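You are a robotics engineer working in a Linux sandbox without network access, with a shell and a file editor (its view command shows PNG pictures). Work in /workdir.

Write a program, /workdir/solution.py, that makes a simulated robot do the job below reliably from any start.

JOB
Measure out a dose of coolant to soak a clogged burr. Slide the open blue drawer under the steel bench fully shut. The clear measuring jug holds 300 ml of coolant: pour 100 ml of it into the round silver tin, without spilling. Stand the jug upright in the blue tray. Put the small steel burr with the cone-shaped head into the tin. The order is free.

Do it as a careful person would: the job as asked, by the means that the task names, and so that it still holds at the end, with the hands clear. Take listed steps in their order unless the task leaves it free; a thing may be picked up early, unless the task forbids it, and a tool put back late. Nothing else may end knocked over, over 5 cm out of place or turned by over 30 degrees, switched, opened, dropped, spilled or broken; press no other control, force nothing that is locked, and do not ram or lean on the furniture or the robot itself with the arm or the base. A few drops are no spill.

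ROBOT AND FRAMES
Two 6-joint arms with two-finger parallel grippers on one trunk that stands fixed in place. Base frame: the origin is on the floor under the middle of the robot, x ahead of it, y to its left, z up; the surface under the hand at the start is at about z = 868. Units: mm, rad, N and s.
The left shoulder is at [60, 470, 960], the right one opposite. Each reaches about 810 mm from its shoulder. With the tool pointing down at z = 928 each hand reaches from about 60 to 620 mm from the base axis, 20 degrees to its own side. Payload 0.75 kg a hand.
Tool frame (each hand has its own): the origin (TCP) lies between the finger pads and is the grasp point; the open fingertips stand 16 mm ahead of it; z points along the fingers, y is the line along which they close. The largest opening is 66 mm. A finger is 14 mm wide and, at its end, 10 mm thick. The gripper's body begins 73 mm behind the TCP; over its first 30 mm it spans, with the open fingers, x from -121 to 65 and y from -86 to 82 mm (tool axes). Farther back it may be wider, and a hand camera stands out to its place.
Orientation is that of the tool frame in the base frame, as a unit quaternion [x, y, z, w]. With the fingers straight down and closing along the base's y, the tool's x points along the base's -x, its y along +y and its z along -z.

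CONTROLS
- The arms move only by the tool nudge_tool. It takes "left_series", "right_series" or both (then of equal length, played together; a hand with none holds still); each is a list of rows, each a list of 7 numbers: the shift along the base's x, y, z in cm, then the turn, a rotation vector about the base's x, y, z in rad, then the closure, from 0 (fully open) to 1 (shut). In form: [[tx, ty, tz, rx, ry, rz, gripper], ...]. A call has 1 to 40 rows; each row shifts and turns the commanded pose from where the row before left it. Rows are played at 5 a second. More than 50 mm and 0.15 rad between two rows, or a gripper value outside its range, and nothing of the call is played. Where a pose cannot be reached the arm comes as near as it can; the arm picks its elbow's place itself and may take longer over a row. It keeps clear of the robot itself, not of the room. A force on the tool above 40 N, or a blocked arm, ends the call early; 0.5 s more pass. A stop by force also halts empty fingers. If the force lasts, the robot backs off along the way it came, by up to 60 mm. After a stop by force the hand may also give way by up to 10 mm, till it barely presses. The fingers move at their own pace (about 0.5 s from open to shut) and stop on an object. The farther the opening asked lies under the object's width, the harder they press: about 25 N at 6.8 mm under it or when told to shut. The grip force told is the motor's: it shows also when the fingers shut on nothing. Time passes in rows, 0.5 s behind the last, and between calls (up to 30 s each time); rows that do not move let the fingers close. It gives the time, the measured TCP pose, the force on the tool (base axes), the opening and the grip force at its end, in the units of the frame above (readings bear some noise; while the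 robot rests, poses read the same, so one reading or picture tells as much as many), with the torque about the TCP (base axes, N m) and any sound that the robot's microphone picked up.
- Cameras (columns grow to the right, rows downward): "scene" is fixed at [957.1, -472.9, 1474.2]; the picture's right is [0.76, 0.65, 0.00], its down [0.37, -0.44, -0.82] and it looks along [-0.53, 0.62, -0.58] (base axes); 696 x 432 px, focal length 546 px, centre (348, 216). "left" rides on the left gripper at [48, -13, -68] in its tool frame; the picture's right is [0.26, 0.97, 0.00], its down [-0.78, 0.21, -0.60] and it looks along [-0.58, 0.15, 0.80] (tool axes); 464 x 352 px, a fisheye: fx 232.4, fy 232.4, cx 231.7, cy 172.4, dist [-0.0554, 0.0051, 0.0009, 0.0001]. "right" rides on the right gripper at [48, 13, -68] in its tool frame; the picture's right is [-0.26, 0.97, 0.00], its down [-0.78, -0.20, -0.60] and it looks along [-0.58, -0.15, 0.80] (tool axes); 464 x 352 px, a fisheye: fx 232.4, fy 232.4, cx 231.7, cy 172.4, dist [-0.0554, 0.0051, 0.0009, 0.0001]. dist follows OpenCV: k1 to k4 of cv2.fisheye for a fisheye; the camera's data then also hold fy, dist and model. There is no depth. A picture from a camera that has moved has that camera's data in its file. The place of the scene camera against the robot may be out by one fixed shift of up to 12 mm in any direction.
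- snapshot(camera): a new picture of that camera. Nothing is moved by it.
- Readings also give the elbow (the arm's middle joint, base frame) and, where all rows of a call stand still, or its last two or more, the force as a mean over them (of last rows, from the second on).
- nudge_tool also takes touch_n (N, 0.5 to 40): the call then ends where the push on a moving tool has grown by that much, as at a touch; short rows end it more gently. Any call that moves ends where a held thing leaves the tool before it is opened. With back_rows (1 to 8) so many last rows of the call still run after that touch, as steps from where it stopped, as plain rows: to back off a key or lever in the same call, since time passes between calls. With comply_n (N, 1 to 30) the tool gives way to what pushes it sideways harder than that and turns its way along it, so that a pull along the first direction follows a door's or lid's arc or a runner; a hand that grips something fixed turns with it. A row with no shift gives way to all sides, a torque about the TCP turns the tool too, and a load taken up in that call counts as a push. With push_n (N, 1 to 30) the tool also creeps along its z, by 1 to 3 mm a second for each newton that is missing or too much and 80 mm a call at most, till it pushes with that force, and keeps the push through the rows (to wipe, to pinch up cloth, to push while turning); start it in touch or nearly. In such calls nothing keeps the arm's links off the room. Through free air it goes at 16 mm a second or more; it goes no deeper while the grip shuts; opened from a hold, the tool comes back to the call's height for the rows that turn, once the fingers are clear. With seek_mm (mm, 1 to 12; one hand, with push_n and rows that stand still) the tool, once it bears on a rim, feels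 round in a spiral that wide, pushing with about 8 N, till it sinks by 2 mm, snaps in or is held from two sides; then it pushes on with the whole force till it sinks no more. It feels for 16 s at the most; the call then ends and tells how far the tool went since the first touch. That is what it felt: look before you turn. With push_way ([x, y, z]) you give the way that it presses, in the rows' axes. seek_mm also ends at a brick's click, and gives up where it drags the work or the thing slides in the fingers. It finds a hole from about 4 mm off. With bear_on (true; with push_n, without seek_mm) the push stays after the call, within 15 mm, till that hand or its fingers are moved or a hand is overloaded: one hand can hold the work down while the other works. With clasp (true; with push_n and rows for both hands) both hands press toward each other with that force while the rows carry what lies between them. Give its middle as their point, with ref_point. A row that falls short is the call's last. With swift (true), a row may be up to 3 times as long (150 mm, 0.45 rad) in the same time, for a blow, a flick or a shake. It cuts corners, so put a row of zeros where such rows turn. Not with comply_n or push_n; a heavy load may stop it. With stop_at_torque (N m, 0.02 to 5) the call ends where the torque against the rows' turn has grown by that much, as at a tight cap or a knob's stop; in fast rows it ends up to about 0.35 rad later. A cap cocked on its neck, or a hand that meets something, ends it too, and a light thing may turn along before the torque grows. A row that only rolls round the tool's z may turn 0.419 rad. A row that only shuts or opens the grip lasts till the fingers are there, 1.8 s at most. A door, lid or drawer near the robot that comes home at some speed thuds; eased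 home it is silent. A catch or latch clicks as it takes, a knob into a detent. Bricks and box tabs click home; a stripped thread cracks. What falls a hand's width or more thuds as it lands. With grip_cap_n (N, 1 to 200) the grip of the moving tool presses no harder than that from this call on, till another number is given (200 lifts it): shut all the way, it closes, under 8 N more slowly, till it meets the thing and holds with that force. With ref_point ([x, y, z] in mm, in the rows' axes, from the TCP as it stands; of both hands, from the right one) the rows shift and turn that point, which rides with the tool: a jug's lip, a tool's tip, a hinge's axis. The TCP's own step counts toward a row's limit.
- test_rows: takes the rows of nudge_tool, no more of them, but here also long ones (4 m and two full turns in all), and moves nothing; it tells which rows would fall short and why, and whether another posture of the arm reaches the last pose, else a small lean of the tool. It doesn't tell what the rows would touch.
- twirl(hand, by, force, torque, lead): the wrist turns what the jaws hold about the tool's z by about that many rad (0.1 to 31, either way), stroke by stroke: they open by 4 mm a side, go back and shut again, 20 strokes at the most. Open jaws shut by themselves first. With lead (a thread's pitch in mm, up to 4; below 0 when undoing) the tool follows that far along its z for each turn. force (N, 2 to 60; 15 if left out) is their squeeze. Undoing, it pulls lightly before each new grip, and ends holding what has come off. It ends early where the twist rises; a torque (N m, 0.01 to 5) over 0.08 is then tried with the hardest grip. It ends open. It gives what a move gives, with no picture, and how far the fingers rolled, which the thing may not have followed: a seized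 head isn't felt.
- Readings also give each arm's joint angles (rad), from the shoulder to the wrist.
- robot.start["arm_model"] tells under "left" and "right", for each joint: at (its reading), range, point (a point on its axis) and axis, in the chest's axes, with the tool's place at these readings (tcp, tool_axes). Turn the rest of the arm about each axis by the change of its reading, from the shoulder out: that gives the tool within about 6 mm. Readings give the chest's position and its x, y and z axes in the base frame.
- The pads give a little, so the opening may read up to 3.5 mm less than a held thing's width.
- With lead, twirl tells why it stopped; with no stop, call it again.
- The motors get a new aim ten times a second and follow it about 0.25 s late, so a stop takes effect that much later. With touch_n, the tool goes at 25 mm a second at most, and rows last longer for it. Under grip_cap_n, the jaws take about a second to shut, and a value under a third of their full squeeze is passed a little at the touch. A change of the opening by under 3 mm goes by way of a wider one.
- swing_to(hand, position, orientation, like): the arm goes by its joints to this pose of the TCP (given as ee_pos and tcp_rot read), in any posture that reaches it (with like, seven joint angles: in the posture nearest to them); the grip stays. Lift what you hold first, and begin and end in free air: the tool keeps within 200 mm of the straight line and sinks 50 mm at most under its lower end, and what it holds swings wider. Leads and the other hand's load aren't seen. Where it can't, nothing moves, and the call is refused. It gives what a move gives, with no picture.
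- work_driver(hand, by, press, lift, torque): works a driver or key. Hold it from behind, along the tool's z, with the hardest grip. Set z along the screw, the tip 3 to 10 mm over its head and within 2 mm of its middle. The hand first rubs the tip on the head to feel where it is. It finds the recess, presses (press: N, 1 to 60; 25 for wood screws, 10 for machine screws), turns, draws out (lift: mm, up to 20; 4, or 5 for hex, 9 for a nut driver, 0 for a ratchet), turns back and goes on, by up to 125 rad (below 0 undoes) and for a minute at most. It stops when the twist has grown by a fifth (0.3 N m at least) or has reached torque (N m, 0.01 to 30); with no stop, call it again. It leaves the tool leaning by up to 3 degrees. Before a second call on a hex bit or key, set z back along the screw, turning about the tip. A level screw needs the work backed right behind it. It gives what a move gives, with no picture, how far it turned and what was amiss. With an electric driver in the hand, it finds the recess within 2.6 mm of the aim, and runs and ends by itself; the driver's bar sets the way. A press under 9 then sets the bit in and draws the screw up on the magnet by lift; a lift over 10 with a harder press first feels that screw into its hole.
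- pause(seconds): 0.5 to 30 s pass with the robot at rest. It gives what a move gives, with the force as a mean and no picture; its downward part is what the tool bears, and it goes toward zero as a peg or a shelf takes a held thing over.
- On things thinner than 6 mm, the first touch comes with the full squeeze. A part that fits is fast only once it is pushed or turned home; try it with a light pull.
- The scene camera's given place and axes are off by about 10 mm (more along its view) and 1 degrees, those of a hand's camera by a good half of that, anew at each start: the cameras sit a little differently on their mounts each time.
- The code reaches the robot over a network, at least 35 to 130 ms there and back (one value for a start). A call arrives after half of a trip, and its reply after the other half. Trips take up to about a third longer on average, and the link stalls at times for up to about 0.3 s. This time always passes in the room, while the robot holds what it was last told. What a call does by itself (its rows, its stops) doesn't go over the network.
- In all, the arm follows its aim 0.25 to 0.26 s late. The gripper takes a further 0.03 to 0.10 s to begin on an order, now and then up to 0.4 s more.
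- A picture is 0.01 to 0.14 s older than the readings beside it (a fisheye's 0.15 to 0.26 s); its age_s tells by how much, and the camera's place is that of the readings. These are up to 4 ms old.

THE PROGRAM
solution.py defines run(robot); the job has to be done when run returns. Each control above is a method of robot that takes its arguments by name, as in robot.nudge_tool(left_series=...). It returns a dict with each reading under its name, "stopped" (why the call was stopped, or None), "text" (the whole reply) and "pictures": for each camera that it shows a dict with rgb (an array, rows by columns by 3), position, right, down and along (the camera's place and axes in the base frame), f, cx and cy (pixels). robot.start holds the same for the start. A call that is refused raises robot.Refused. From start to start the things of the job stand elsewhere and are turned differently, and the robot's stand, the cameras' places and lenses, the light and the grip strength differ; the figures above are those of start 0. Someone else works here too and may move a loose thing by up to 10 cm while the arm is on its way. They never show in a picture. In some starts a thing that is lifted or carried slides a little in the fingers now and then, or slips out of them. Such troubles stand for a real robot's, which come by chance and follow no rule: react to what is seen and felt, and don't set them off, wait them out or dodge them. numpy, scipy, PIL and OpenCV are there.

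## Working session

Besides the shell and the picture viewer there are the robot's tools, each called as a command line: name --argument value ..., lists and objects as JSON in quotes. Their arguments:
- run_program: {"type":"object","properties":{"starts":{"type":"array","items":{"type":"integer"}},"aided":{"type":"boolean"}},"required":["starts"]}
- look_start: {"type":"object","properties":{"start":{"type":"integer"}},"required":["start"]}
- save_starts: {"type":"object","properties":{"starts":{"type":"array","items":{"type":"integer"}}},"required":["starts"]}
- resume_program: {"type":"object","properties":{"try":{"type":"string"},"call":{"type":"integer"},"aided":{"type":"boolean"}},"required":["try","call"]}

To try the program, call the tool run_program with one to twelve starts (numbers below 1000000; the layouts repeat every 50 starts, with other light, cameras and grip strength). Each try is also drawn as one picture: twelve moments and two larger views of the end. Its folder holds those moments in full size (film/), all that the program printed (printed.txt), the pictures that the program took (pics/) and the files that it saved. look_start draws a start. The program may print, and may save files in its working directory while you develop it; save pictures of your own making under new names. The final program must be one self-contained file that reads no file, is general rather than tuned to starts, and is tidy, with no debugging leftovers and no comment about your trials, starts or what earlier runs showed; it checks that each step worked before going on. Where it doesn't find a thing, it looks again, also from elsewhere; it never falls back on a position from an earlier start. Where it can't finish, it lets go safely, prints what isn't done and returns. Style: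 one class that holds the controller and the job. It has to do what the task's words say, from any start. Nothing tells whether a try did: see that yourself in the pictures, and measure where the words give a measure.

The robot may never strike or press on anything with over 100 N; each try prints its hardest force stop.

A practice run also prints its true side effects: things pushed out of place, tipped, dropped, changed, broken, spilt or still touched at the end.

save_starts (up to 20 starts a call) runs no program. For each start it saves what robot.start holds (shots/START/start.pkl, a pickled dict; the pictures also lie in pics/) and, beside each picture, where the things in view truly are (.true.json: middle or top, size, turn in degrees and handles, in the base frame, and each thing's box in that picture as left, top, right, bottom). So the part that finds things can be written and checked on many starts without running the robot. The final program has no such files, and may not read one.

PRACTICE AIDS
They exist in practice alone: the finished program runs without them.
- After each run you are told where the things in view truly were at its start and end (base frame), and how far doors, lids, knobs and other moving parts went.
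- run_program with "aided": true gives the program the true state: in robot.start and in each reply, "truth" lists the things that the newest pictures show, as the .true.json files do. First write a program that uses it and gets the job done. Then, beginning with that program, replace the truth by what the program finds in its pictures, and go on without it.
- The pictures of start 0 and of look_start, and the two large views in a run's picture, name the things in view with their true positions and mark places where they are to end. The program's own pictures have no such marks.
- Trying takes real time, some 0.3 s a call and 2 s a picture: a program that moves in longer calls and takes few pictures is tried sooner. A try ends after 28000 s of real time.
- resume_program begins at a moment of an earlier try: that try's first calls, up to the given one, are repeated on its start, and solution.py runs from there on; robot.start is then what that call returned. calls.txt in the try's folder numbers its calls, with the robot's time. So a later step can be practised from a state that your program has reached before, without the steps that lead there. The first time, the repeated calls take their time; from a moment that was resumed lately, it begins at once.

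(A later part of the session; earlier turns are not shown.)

run_program --starts '[36,19,13,24,6,10,9,37,3,4,0,2]' --aided true

```text
start 36: the program ran to its end; ended at 170 s after 88 calls; force stops 0; side effects: jug is still touched; picture: runs/025_start36/film.png
truly, at the start (base frame, mm): left bench drawer middle [491.0, 150.0, 780.0], slid to 60.0 (shut 0.0, open 360.0); measuring jug middle [691.0, -85.0, 952.0], turned 173.0 degrees; offcut tin middle [519.0, -258.0, 905.0], turned -35.0 degrees; raw tray top [659.0, 286.0, 884.0], turned -162.0 degrees; cone burr middle [513.0, -350.0, 885.0], turned -90.0 degrees; hex key middle [440.0, 20.0, 751.0], turned -90.0 degrees
truly, at the end (base frame, mm): left bench drawer middle [491.0, 150.0, 780.0], slid to 60.0 (shut 0.0, open 360.0); measuring jug middle [519.0, -74.0, 953.0], turned 178.0 degrees; offcut tin middle [519.0, -258.0, 905.0], turned -35.0 degrees; raw tray top [659.0, 286.0, 884.0], turned -162.0 degrees; cone burr middle [513.0, -350.0, 885.0], turned -90.0 degrees; hex key middle [440.0, 20.0, 751.0], turned -90.0 degrees; index card middle [715.0, -270.0, 881.0], turned -96.0 degrees; blue parts tray middle [659.0, 286.0, 900.0], turned -162.0 degrees
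truly, parts that move: left bench drawer slides from 0 (shut) to 360 (open) mm: 60 at the start, 60 to 60 on the way, 60 at the end
92 trace lines; calls 88 pics 21 real 147 s

start 19: the program ran to its end; ended at 124 s after 59 calls; force stops 0; side effects: jug is still touched; picture: runs/025_start19/film.png
truly, at the start (base frame, mm): left bench drawer middle [441.0, 200.0, 780.0], slid to 60.0 (shut 0.0, open 360.0); measuring jug middle [644.0, -30.0, 952.0], turned -90.0 degrees; offcut tin middle [504.0, -113.0, 905.0], turned 177.0 degrees; raw tray top [564.0, 382.0, 884.0], turned 34.0 degrees; cone burr middle [463.0, -300.0, 885.0], turned -90.0 degrees; hex key middle [390.0, 70.0, 751.0], turned -90.0 degrees
truly, at the end (base frame, mm): left bench drawer middle [441.0, 200.0, 780.0], slid to 60.0 (shut 0.0, open 360.0); measuring jug middle [439.0, -22.0, 952.0], turned -139.0 degrees; offcut tin middle [504.0, -113.0, 905.0], turned 177.0 degrees; raw tray top [564.0, 382.0, 884.0], turned 34.0 degrees; cone burr middle [463.0, -300.0, 885.0], turned -90.0 degrees; index card middle [665.0, -220.0, 881.0], turned -96.0 degrees; blue parts tray middle [564.0, 382.0, 900.0], turned 34.0 degrees
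truly, parts that move: left bench drawer slides from 0 (shut) to 360 (open) mm: 60 at the start, 60 to 60 on the way, 60 at the end; right bench drawer slides from 0 (shut) to 360 (open) mm: 0 at the start, 0 to 0 on the way, 0 at the end; bleed button slides from 0 (shut) to 4 (open) mm: -0 at the start, -0 to -0 on the way, -0 at the end
66 trace lines; calls 59 pics 17 real 154 s

start 13: the program ran to its end; ended at 186 s after 84 calls; force stops 0; side effects: jug is still touched; picture: runs/025_start13/film.png
truly, at the start (base frame, mm): left bench drawer middle [541.0, 150.0, 780.0], slid to 60.0 (shut 0.0, open 360.0); measuring jug middle [713.0, -116.0, 952.0], turned -5.0 degrees; offcut tin middle [605.0, -274.0, 905.0], turned -178.0 degrees; raw tray top [784.0, 258.0, 884.0], turned -145.0 degrees; cone burr middle [563.0, -350.0, 885.0], turned -90.0 degrees; hex key middle [490.0, 20.0, 751.0], turned -90.0 degrees
truly, at the end (base frame, mm): left bench drawer middle [541.0, 150.0, 780.0], slid to 60.0 (shut 0.0, open 360.0); measuring jug middle [554.0, -126.0, 952.0], turned 171.0 degrees; offcut tin middle [605.0, -274.0, 905.0], turned -178.0 degrees; raw tray top [784.0, 258.0, 884.0], turned -145.0 degrees; cone burr middle [563.0, -350.0, 885.0], turned -90.0 degrees; hex key middle [490.0, 20.0, 751.0], turned -90.0 degrees; index card middle [765.0, -270.0, 881.0], turned -96.0 degrees; spanner middle [600.0, 130.0, 754.0], turned 6.0 degrees; spanner middle [600.0, 190.0, 754.0], turned 4.0 degrees
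truly, parts that move: left bench drawer slides from 0 (shut) to 360 (open) mm: 60 at the start, 60 to 60 on the way, 60 at the end
92 trace lines; calls 84 pics 20 real 197 s

start 24: the program ran to its end; ended at 125 s after 59 calls; force stops 0; side effects: jug is still touched; picture: runs/025_start24/film.png
truly, at the start (base frame, mm): left bench drawer middle [491.0, 200.0, 780.0], slid to 60.0 (shut 0.0, open 360.0); measuring jug middle [653.0, -55.0, 952.0], turned -85.0 degrees; offcut tin middle [520.0, -220.0, 905.0], turned 3.0 degrees; raw tray top [718.0, 283.0, 884.0], turned -93.0 degrees; cone burr middle [513.0, -300.0, 885.0], turned -90.0 degrees; hex key middle [440.0, 70.0, 751.0], turned -90.0 degrees
truly, at the end (base frame, mm): left bench drawer middle [491.0, 200.0, 780.0], slid to 60.0 (shut 0.0, open 360.0); measuring jug middle [534.0, -26.0, 953.0], turned -115.0 degrees; offcut tin middle [520.0, -220.0, 905.0], turned 3.0 degrees; raw tray top [718.0, 283.0, 884.0], turned -93.0 degrees; cone burr middle [513.0, -300.0, 885.0], turned -90.0 degrees; hex key middle [440.0, 70.0, 751.0], turned -90.0 degrees; index card middle [715.0, -220.0, 881.0], turned -96.0 degrees; blue parts tray middle [718.0, 283.0, 900.0], turned -93.0 degrees
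truly, parts that move: left bench drawer slides from 0 (shut) to 360 (open) mm: 60 at the start, 60 to 60 on the way, 60 at the end
64 trace lines; calls 59 pics 16 real 114 s

start 6: the program ran to its end; ended at 251 s after 133 calls; force stops 0; side effects: jug is still touched; picture: runs/025_start6/film.png
truly, at the start (base frame, mm): left bench drawer middle [491.0, 200.0, 780.0], slid to 60.0 (shut 0.0, open 360.0); measuring jug middle [664.0, -44.0, 952.0], turned -9.0 degrees; offcut tin middle [503.0, -116.0, 905.0], turned 79.0 degrees; raw tray top [578.0, 370.0, 884.0], turned 135.0 degrees; cone burr middle [513.0, -300.0, 885.0], turned -90.0 degrees; blue parts tray middle [578.0, 370.0, 900.0], turned 135.0 degrees; hex key middle [440.0, 70.0, 751.0], turned -90.0 degrees
truly, at the end (base frame, mm): left bench drawer middle [491.0, 200.0, 780.0], slid to 60.0 (shut 0.0, open 360.0); measuring jug middle [470.0, 28.0, 953.0], turned -118.0 degrees; offcut tin middle [504.0, -138.0, 905.0], turned 86.0 degrees; raw tray top [578.0, 370.0, 884.0], turned 135.0 degrees; cone burr middle [513.0, -300.0, 885.0], turned -90.0 degrees; index card middle [715.0, -220.0, 881.0], turned -96.0 degrees; blue parts tray middle [578.0, 370.0, 900.0], turned 135.0 degrees
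truly, parts that move: left bench drawer slides from 0 (shut) to 360 (open) mm: 60 at the start, 60 to 60 on the way, 60 at the end
Trouble in trying to fetch: the jug has slid far in the fingers
144 trace lines; calls 133 pics 26 real 253 s

start 10: the program ran to its end; ended at 173 s after 86 calls; force stops 0; side effects: jug is still touched; picture: runs/025_start10/film.png
truly, at the start (base frame, mm): left bench drawer middle [441.0, 250.0, 780.0], slid to 60.0 (shut 0.0, open 360.0); measuring jug middle [622.0, 3.0, 952.0], turned 12.0 degrees; offcut tin middle [433.0, -99.0, 905.0], turned -2.0 degrees; raw tray top [545.0, 379.0, 884.0], turned 149.0 degrees; cone burr middle [463.0, -250.0, 885.0], turned -90.0 degrees; blue parts tray middle [545.0, 379.0, 900.0], turned 149.0 degrees; hex key middle [390.0, 120.0, 751.0], turned -90.0 degrees
truly, at the end (base frame, mm): left bench drawer middle [441.0, 250.0, 780.0], slid to 60.0 (shut 0.0, open 360.0); measuring jug middle [485.0, -249.0, 953.0], turned 177.0 degrees; offcut tin middle [433.0, -99.0, 905.0], turned -2.0 degrees; raw tray top [545.0, 379.0, 884.0], turned 149.0 degrees; cone burr middle [431.0, -264.0, 885.0], turned -159.0 degrees; index card middle [665.0, -170.0, 881.0], turned -96.0 degrees; plug gauge middle [670.0, -425.0, 887.0], turned -70.0 degrees; blue parts tray middle [545.0, 379.0, 900.0], turned 149.0 degrees; rubber stamp middle [760.0, -475.0, 919.0], turned -80.0 degrees; right bench drawer middle [500.0, -610.0, 780.0], slid to 0.0 (shut 0.0, open 360.0); hex key middle [820.0, -300.0, 883.0], turned 10.0 degrees
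truly, parts that move: left bench drawer slides from 0 (shut) to 360 (open) mm: 60 at the start, 60 to 60 on the way, 60 at the end; right bench drawer slides from 0 (shut) to 360 (open) mm: 0 at the start, 0 to 0 on the way, 0 at the end; near spindle switch turns from 0 (shut) to 80 (open) degrees: 0 at the start, 0 to 0 on the way, 0 at the end
90 trace lines; calls 86 pics 19 real 164 s

start 9: the program ran to its end; ended at 131 s after 60 calls; force stops 0; side effects: jug is still touched; picture: runs/025_start9/film.png
truly, at the start (base frame, mm): left bench drawer middle [491.0, 200.0, 780.0], slid to 60.0 (shut 0.0, open 360.0); measuring jug middle [671.0, -66.0, 952.0], turned 5.0 degrees; offcut tin middle [598.0, -239.0, 905.0], turned -3.0 degrees; raw tray top [574.0, 250.0, 884.0], turned 146.0 degrees; cone burr middle [513.0, -300.0, 885.0], turned -90.0 degrees; hex key middle [440.0, 70.0, 751.0], turned -90.0 degrees; blue parts tray middle [574.0, 250.0, 900.0], turned 146.0 degrees
truly, at the end (base frame, mm): left bench drawer middle [491.0, 200.0, 780.0], slid to 60.0 (shut 0.0, open 360.0); measuring jug middle [498.0, -137.0, 953.0], turned -70.0 degrees; offcut tin middle [598.0, -239.0, 905.0], turned -3.0 degrees; raw tray top [574.0, 250.0, 884.0], turned 146.0 degrees; cone burr middle [513.0, -300.0, 885.0], turned -90.0 degrees; index card middle [715.0, -220.0, 881.0], turned -96.0 degrees; hex key middle [440.0, 70.0, 751.0], turned -90.0 degrees; plug gauge middle [720.0, -475.0, 887.0], turned -70.0 degrees; hex key middle [870.0, -350.0, 883.0], turned 10.0 degrees; blue parts tray middle [574.0, 250.0, 900.0], turned 146.0 degrees
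truly, parts that move: left bench drawer slides from 0 (shut) to 360 (open) mm: 60 at the start, 60 to 60 on the way, 60 at the end
64 trace lines; calls 60 pics 16 real 144 s

start 37: the program ran to its end; ended at 119 s after 66 calls; force stops 0; side effects: jug is still touched; picture: runs/025_start37/film.png
truly, at the start (base frame, mm): left bench drawer middle [441.0, 150.0, 780.0], slid to 60.0 (shut 0.0, open 360.0); measuring jug middle [581.0, -52.0, 952.0], turned 164.0 degrees; offcut tin middle [475.0, -218.0, 905.0], turned -15.0 degrees; raw tray top [586.0, 260.0, 884.0], turned -25.0 degrees; cone burr middle [463.0, -350.0, 885.0], turned -90.0 degrees; hex key middle [390.0, 20.0, 751.0], turned -90.0 degrees; blue parts tray middle [586.0, 260.0, 900.0], turned -25.0 degrees
truly, at the end (base frame, mm): left bench drawer middle [441.0, 150.0, 780.0], slid to 60.0 (shut 0.0, open 360.0); measuring jug middle [457.0, -45.0, 952.0], turned 169.0 degrees; offcut tin middle [475.0, -218.0, 905.0], turned -15.0 degrees; raw tray top [586.0, 260.0, 884.0], turned -25.0 degrees; cone burr middle [463.0, -350.0, 885.0], turned -90.0 degrees; blue parts tray middle [586.0, 260.0, 900.0], turned -25.0 degrees; index card middle [665.0, -270.0, 881.0], turned -96.0 degrees
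truly, parts that move: left bench drawer slides from 0 (shut) to 360 (open) mm: 60 at the start, 60 to 60 on the way, 60 at the end
62 trace lines; calls 66 pics 16 real 109 s

start 3: the program ran to its end; ended at 112 s after 61 calls; force stops 0; side effects: jug is still touched; picture: runs/025_start3/film.png
truly, at the start (base frame, mm): left bench drawer middle [491.0, 100.0, 780.0], slid to 60.0 (shut 0.0, open 360.0); measuring jug middle [637.0, -110.0, 952.0], turned 135.0 degrees; offcut tin middle [552.0, -318.0, 905.0], turned -86.0 degrees; raw tray top [670.0, 243.0, 884.0], turned 161.0 degrees; cone burr middle [513.0, -400.0, 885.0], turned -90.0 degrees; blue parts tray middle [670.0, 243.0, 900.0], turned 161.0 degrees; hex key middle [440.0, -30.0, 751.0], turned -90.0 degrees
truly, at the end (base frame, mm): left bench drawer middle [491.0, 100.0, 780.0], slid to 60.0 (shut 0.0, open 360.0); measuring jug middle [535.0, -141.0, 953.0], turned -180.0 degrees; offcut tin middle [552.0, -318.0, 905.0], turned -86.0 degrees; raw tray top [670.0, 243.0, 884.0], turned 161.0 degrees; cone burr middle [513.0, -400.0, 885.0], turned -90.0 degrees; hex key middle [440.0, -30.0, 751.0], turned -90.0 degrees; index card middle [715.0, -320.0, 881.0], turned -96.0 degrees; blue parts tray middle [670.0, 243.0, 900.0], turned 161.0 degrees
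truly, parts that move: left bench drawer slides from 0 (shut) to 360 (open) mm: 60 at the start, 60 to 60 on the way, 60 at the end
64 trace lines; calls 61 pics 16 real 154 s

start 4: the program ran to its end; ended at 106 s after 60 calls; force stops 0; side effects: jug is still touched; picture: runs/025_start4/film.png
truly, at the start (base frame, mm): left bench drawer middle [441.0, 150.0, 780.0], slid to 60.0 (shut 0.0, open 360.0); measuring jug middle [583.0, -90.0, 952.0], turned 157.0 degrees; offcut tin middle [519.0, -284.0, 905.0], turned -86.0 degrees; raw tray top [581.0, 272.0, 884.0], turned 69.0 degrees; cone burr middle [463.0, -350.0, 885.0], turned -90.0 degrees; hex key middle [390.0, 20.0, 751.0], turned -90.0 degrees; blue parts tray middle [581.0, 272.0, 900.0], turned 69.0 degrees
truly, at the end (base frame, mm): left bench drawer middle [441.0, 150.0, 780.0], slid to 60.0 (shut 0.0, open 360.0); measuring jug middle [497.0, -108.0, 953.0], turned -176.0 degrees; offcut tin middle [519.0, -284.0, 905.0], turned -86.0 degrees; raw tray top [581.0, 272.0, 884.0], turned 69.0 degrees; cone burr middle [463.0, -350.0, 885.0], turned -90.0 degrees; index card middle [665.0, -270.0, 881.0], turned -96.0 degrees; blue parts tray middle [581.0, 272.0, 900.0], turned 69.0 degrees
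truly, parts that move: left bench drawer slides from 0 (shut) to 360 (open) mm: 60 at the start, 60 to 60 on the way, 60 at the end
68 trace lines; calls 60 pics 18 real 106 s

start 0: the program ran to its end; ended at 115 s after 64 calls; force stops 0; side effects: jug is still touched; picture: runs/025_start0/film.png
truly, at the start (base frame, mm): left bench drawer middle [441.0, 200.0, 780.0], slid to 60.0 (shut 0.0, open 360.0); measuring jug middle [547.0, 27.0, 952.0], turned 180.0 degrees; offcut tin middle [543.0, -155.0, 905.0], turned -164.0 degrees; raw tray top [655.0, 323.0, 884.0], turned -15.0 degrees; cone burr middle [463.0, -300.0, 885.0], turned -90.0 degrees; hex key middle [390.0, 70.0, 751.0], turned -90.0 degrees
truly, at the end (base frame, mm): left bench drawer middle [441.0, 200.0, 780.0], slid to 60.0 (shut 0.0, open 360.0); measuring jug middle [455.0, -20.0, 953.0], turned 179.0 degrees; offcut tin middle [543.0, -155.0, 905.0], turned -164.0 degrees; raw tray top [655.0, 323.0, 884.0], turned -15.0 degrees; cone burr middle [463.0, -300.0, 885.0], turned -90.0 degrees; index card middle [665.0, -220.0, 881.0], turned -96.0 degrees; blue parts tray middle [655.0, 323.0, 900.0], turned -15.0 degrees
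truly, parts that move: left bench drawer slides from 0 (shut) to 360 (open) mm: 60 at the start, 60 to 60 on the way, 60 at the end; right bench drawer slides from 0 (shut) to 360 (open) mm: 0 at the start, 0 to 0 on the way, 0 at the end
65 trace lines; calls 64 pics 18 real 109 s

start 2: the program ran to its end; ended at 127 s after 61 calls; force stops 0; side effects: jug is still touched; picture: runs/025_start2/film.png
truly, at the start (base frame, mm): left bench drawer middle [441.0, 150.0, 780.0], slid to 60.0 (shut 0.0, open 360.0); measuring jug middle [420.0, -45.0, 952.0], turned 66.0 degrees; offcut tin middle [530.0, -229.0, 905.0], turned 81.0 degrees; raw tray top [583.0, 321.0, 884.0], turned -173.0 degrees; cone burr middle [463.0, -350.0, 885.0], turned -90.0 degrees; hex key middle [390.0, 20.0, 751.0], turned -90.0 degrees
truly, at the end (base frame, mm): left bench drawer middle [441.0, 150.0, 780.0], slid to 60.0 (shut 0.0, open 360.0); measuring jug middle [411.0, -122.0, 953.0], turned -179.0 degrees; offcut tin middle [530.0, -229.0, 905.0], turned 81.0 degrees; raw tray top [583.0, 321.0, 884.0], turned -173.0 degrees; cone burr middle [463.0, -350.0, 885.0], turned -90.0 degrees; hex key middle [390.0, 20.0, 751.0], turned -90.0 degrees; index card middle [665.0, -270.0, 881.0], turned -96.0 degrees; spanner middle [500.0, 130.0, 754.0], turned 6.0 degrees; blue parts tray middle [583.0, 321.0, 900.0], turned -173.0 degrees; spanner middle [500.0, 190.0, 754.0], turned 4.0 degrees
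truly, parts that move: left bench drawer slides from 0 (shut) to 360 (open) mm: 60 at the start, 60 to 60 on the way, 60 at the end
66 trace lines; calls 61 pics 17 real 124 s
```

```bash
cd /workdir; ls; wc -l src/*.py; cat dev/build.sh
```

```text
__pycache__
dev
pics
runs
shots
solution.py
src
start0
  220 src/a_base.py
   38 src/b_shapes.py
  107 src/c_vision.py
  173 src/d_outlines.py
  111 src/e_find.py
   66 src/f_grips.py
  204 src/m_motion.py
  158 src/n_looking.py
  178 src/o_drawer_burr.py
  375 src/p_jug.py
   38 src/r_job.py
    4 src/z_run.py
 1672 total
#!/bin/sh
# usage: build.sh [dev files...]  -> solution.py
cd /workdir; cat $(ls src/[a-y]_*.py) "$@" > solution.py; python -m py_compile solution.py && wc -l solution.py
```

```bash
cd /workdir; cat src/a_base.py src/b_shapes.py
```

```text
"""Shut the drawer, put the burr into the tin, pour 100 ml of coolant, stand the jug in the tray."""
from collections import namedtuple
from itertools import groupby, islice, product

import cv2
import numpy as np
from scipy.spatial.distance import cdist
from scipy.spatial.transform import Rotation

rad = np.radians
UP = np.array([0.0, 0.0, 1.0])
HANDS = ("left", "right")
OTHER = {"left": "right", "right": "left"}
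BENCH = 880.0
DRAWER_TOP = 835
TIN_BORE, TIN_DEPTH = 41.5, 47.7
TRAY_FLOOR = 4.0
FULL, DOSE = 300.0, 100.0
LIFT, OVER = 28.0, 72.0     # how high the jug is carried beside the things, and over them
STRIP = 190.0               # how far from the bench's edge the jug is best kept, short of the things farther back
JUG_WEIGHT = 4.0            # in N, full
PLATE = (175.0, 835.0)      # front edge and top of the plate that the arms stand on


# ---------------------------------------------------------------- rotations

def turn(vector):
    return cv2.Rodrigues(np.asarray(vector, float))[0]


def turn_of(matrix):
    return Rotation.from_matrix(matrix).as_rotvec()


def about_y(a):
    c, s = np.cos(a), np.sin(a)
    return np.array([[c, 0, s], [0, 1, 0], [-s, 0, c]])


def about_z(a):
    c, s = np.cos(a), np.sin(a)
    return np.array([[c, -s, 0], [s, c, 0], [0, 0, 1]])


def heading(a):
    return np.array([np.cos(a), np.sin(a), 0.0])


def bearing(v):
    return np.arctan2(v[1], v[0])


def wrap(a):
    return (a + np.pi) % (2 * np.pi) - np.pi


def unit(v):
    return v / (np.linalg.norm(v, axis=-1, keepdims=True) + 1e-9)


def tool_axes(azimuth, lean, roll=0.0):
    """Tool frame whose fingers lean from straight down toward an azimuth."""
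    return about_z(azimuth) @ about_y(np.pi - lean) @ about_z(roll)


def compose(a, b):
    """The pose b, given in the frame of the pose a, in the base frame. A pose is (position, axes)."""
    return a[0] + a[1] @ b[0], a[1] @ b[1]


def invert(a):
    return -a[0] @ a[1], a[1].T


def shifted(pose, by):
    return pose[0] + by, pose[1]


def blend(a, b, t):
    """The pose at the share t of the way between two poses."""
    return a[0] + (b[0] - a[0]) * t, turn(turn_of(b[1] @ a[1].T) * t) @ a[1]


# ---------------------------------------------------------------- the arms

SHOULDER = {"left": np.array([60.0, 470.0, 960.0]), "right": np.array([60.0, -470.0, 960.0])}
SENSE = {"left": -1, "right": 1}
UPPER_ARM = np.array([59.6, 0.0, 300.0])
FOREARM, HAND = 300.0, 199.8
LOW = rad([-80, -70, 24, -150, 9, -170])        # the working range, inside the joints' own
HIGH = rad([110, 66, 150, 150, 122, 170])
STRETCHED = rad(54)         # the elbow, below which an arm cannot move the jug freely
JAMMING = rad(48)           # the elbow, below which the joints' friction reads as a large force
BURDEN = 12.3               # the most that a shoulder is asked to lift, in N m
OFFSET_SPREAD = rad([1.3, 1.3, 1.5, 2.5, 1.8, 2.5])
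TILT_NOISE = {"tin": rad(2.5), "jug": rad(1.5)}
SLOT = {"left": slice(0, 6), "right": slice(6, 12), "tin": slice(12, 14), "jug": slice(14, 16)}


def chain(hand, q):
    """Joint axes, a point on each of them, and the tool's pose."""
    s = SENSE[hand]
    waist = about_z(s * q[0])
    upper = waist @ about_y(q[1])
    fore = upper @ about_y(q[2])
    rolled = fore @ about_z(s * q[3])
    axes = rolled @ about_y(q[4]) @ about_z(s * q[5])
    elbow = SHOULDER[hand] + upper @ UPPER_ARM
    wrist = elbow + FOREARM * fore[:, 2]
    lines = np.array([s * UP, waist[:, 1], waist[:, 1], s * fore[:, 2], rolled[:, 1], s * axes[:, 2]])
    points = np.array([SHOULDER[hand], SHOULDER[hand], elbow, wrist, wrist, wrist])
    return lines, points, (wrist + HAND * axes[:, 2], axes)


def forward(hand, q):
    return chain(hand, q)[2]


def inverse(hand, pose):
    """Joint angles for a pose, with the elbow up and the wrist bent down; None if there are none."""
    position, axes = pose
    s = SENSE[hand]
    w = position - HAND * axes[:, 2] - SHOULDER[hand]
    upper, kink = np.linalg.norm(UPPER_ARM), np.arctan2(UPPER_ARM[0], UPPER_ARM[2])
    cosine = (w @ w - upper ** 2 - FOREARM ** 2) / (2 * upper * FOREARM)
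    if abs(cosine) > 1:
        return None
    bend, waist = np.arccos(cosine), bearing(w)
    lift = (np.arctan2(np.hypot(w[0], w[1]), w[2]) - kink
            - np.arctan2(FOREARM * np.sin(bend), upper + FOREARM * cosine))
    m = (about_z(waist) @ about_y(lift + bend + kink)).T @ axes
    q = np.array([s * waist, lift, bend + kink, s * np.arctan2(m[1, 2], m[0, 2]),
                  np.arccos(np.clip(m[2, 2], -1, 1)), s * np.arctan2(m[2, 1], -m[2, 0])])
    return q if leeway(q) > 0 else None


def leeway(q):
    """The least angle that any joint has left, a stretched elbow's counting less; -1 for a pose out of reach."""
    if q is None:
        return -1.0
    elbow = np.interp(q[2], [LOW[2], STRETCHED, rad(80), HIGH[2]], [0, 0.08, 0.3, 1.5])
    return min(elbow, *(q - LOW), *(HIGH - q))


def hoisted(hand, q, height):
    """Joint angles with the tool about so much higher and turned as before, shoulder and elbow both lifting it."""
    if q is None:
        return None
    _, points, tool = chain(hand, q)
    lift = np.array([0, 1, 0.4, 0, 0, 0]) * height / (np.linalg.norm(points[3] - points[0]) + 110)
    return inverse(hand, shifted(tool, chain(hand, q - lift)[1][3] - points[3]))


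def stairs(path):
    """A path on which a stretched arm's shoulder and elbow lift together and then lower together, step by step.

    Sliding against each other there, their friction would read as a force that stops the arm.
    """
    def jams(k):
        return min(path[k - 1][2], path[k][2]) < JAMMING and np.prod((path[k] - path[k - 1])[1:3]) <= 0

    steps = [path[0]]
    for jammed, run in groupby(range(1, len(path)), jams):
        run = np.array([steps[-1], *(path[k] for k in run)])
        size = np.max(np.abs(run[-1] - run[0])[1:3] / rad([5, 9]))
        if not jammed or size < 0.3:
            steps += list(run[1:])
            continue
        for share in np.linspace(0, len(run) - 1, int(size) + 2)[1:]:
            end = np.array([np.interp(share, np.arange(len(run)), column) for column in run.T])
            top = (steps[-1] + end) / 2
            top[1:3] = np.minimum(steps[-1], end)[1:3] - rad([0.8, 1.8])
            steps += [top, end]
    return steps


def trace(hand, poses, q):
    """Joint angles along closely spaced poses, or None where the arm cannot follow them smoothly."""
    path = []
    for pose in poses:
        before, q = q, inverse(hand, pose)
        if q is None or np.abs(q - before).max() > 1.2:
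            return None
        path.append(q)
    return path


def joint_line(a, b):
    return list(np.linspace(a, b, int(np.abs(b - a).max() / 0.08) + 2)[1:])


def straight(a, b, step=20.0, twist=0.12):
    count = int(max(np.linalg.norm(b[0] - a[0]) / step, np.linalg.norm(turn_of(b[1] @ a[1].T)) / twist)) + 1
    return [blend(a, b, k / count) for k in range(1, count + 1)]


def wrist_of(tool):
    return tool[0] - HAND * tool[1][:, 2]


def swung(hand, tool, out, waist, yaw):
    """A pose of the tool with the wrist farther out, the arm turned at its waist and the hand about the wrist."""
    arm, axes = wrist_of(tool) - SHOULDER[hand], about_z(waist + yaw) @ tool[1]
    return SHOULDER[hand] + about_z(waist) @ (arm + out * heading(bearing(arm))) + HAND * axes[:, 2], axes


def swing(hand, start, goal, bulge):
    """Poses of the tool, all as high and as tilted as the goal, that swing round from the start's place to it.

    Halfway they stray from the even course by bulge: outward in mm, and at the waist and the wrist in rad.
    """
    def polar(tool):
        arm = wrist_of(tool) - SHOULDER[hand]
        return np.array([np.hypot(arm[0], arm[1]), bearing(arm), wrap(bearing(tool[1][:, 2]) - bearing(arm))])

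    t = np.linspace(1, 0, 100)[:, None]
    poses = [swung(hand, goal, *step) for step in (polar(start) - polar(goal)) * t + 4 * t * (1 - t) * bulge]
    ends = np.array([[position, position + 60 * axes[:, 2]] for position, axes in poses])
    gone = np.r_[0, (np.linalg.norm(np.diff(ends, axis=0), axis=2).max(axis=1) + 1e-6).cumsum()]
    return [poses[k] for k in np.searchsorted(gone, np.linspace(0, gone[-1], int(gone[-1] / 20) + 2))]


# ---------------------------------------------------------------- room to move, reckoned with balls (x, y, z, radius)

FINGER = np.array([[3, 2, 12, 4], [3, 5, 2, 7], [3, 8, -12, 11], [3, 11, -30, 16], [15, 13, -54, 16], [-9, 13, -54, 16]])
GRIPPER = np.array([*([3, y, -94, 32] for y in (-62, -31, 0, 31, 62)), [56, 0, -80, 22], [-85, 0, -118, 42],
                    [0, 0, -140, 45], [0, 0, -185, 45]])
JUG_BALLS = np.array([[0, 0, 40, 52], [0, 0, 100, 60], [-60, 0, 135, 14], [94, 0, 30, 12],
                      *([38 * np.cos(a), 38 * np.sin(a), 11, 11] for a in np.arange(8) * np.pi / 4)])


def placed(balls, pose):
    return np.column_stack([pose[0] + balls[:, :3] @ pose[1].T, balls[:, 3]])


def arm_balls(hand, q, opening):
    _, points, tool = chain(hand, q)
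    finger = FINGER + [0, opening / 2, 0, 0]
    links = np.vstack([np.linspace(points[0], points[2], 5)[2:], np.linspace(points[2], points[3], 6)[1:]])
    return np.vstack([placed(np.vstack([finger, finger * [1, -1, 1, 1], GRIPPER]), tool),
                      np.column_stack([links, np.full(len(links), 45)])])


def gap(balls, *beyond):
    """The least gap between balls and a solid, from how far their middles lie beyond its faces."""
    beyond = np.array(beyond)
    return (np.linalg.norm(np.maximum(beyond, 0), axis=0) + np.minimum(beyond.max(axis=0), 0) - balls[:, 3]).min()


def gap_to(balls, name, pose):
    x, y, z = ((balls[:, :3] - pose[0]) @ pose[1]).T
    if name == "tin":
        return gap(balls, np.hypot(x, y) - 45, z - 50)
    if name == "tray":
        return gap(balls, np.abs(x) - 200, np.abs(y) - 125, z - 40)
    if name == "jug":
        return min(gap(balls, np.hypot(x, y) - 48 - 0.085 * z, z - 145), gap(balls, np.abs(x - 13) - 87, np.abs(y) - 12, z - 145))
    return gap(balls, -x, z)
```

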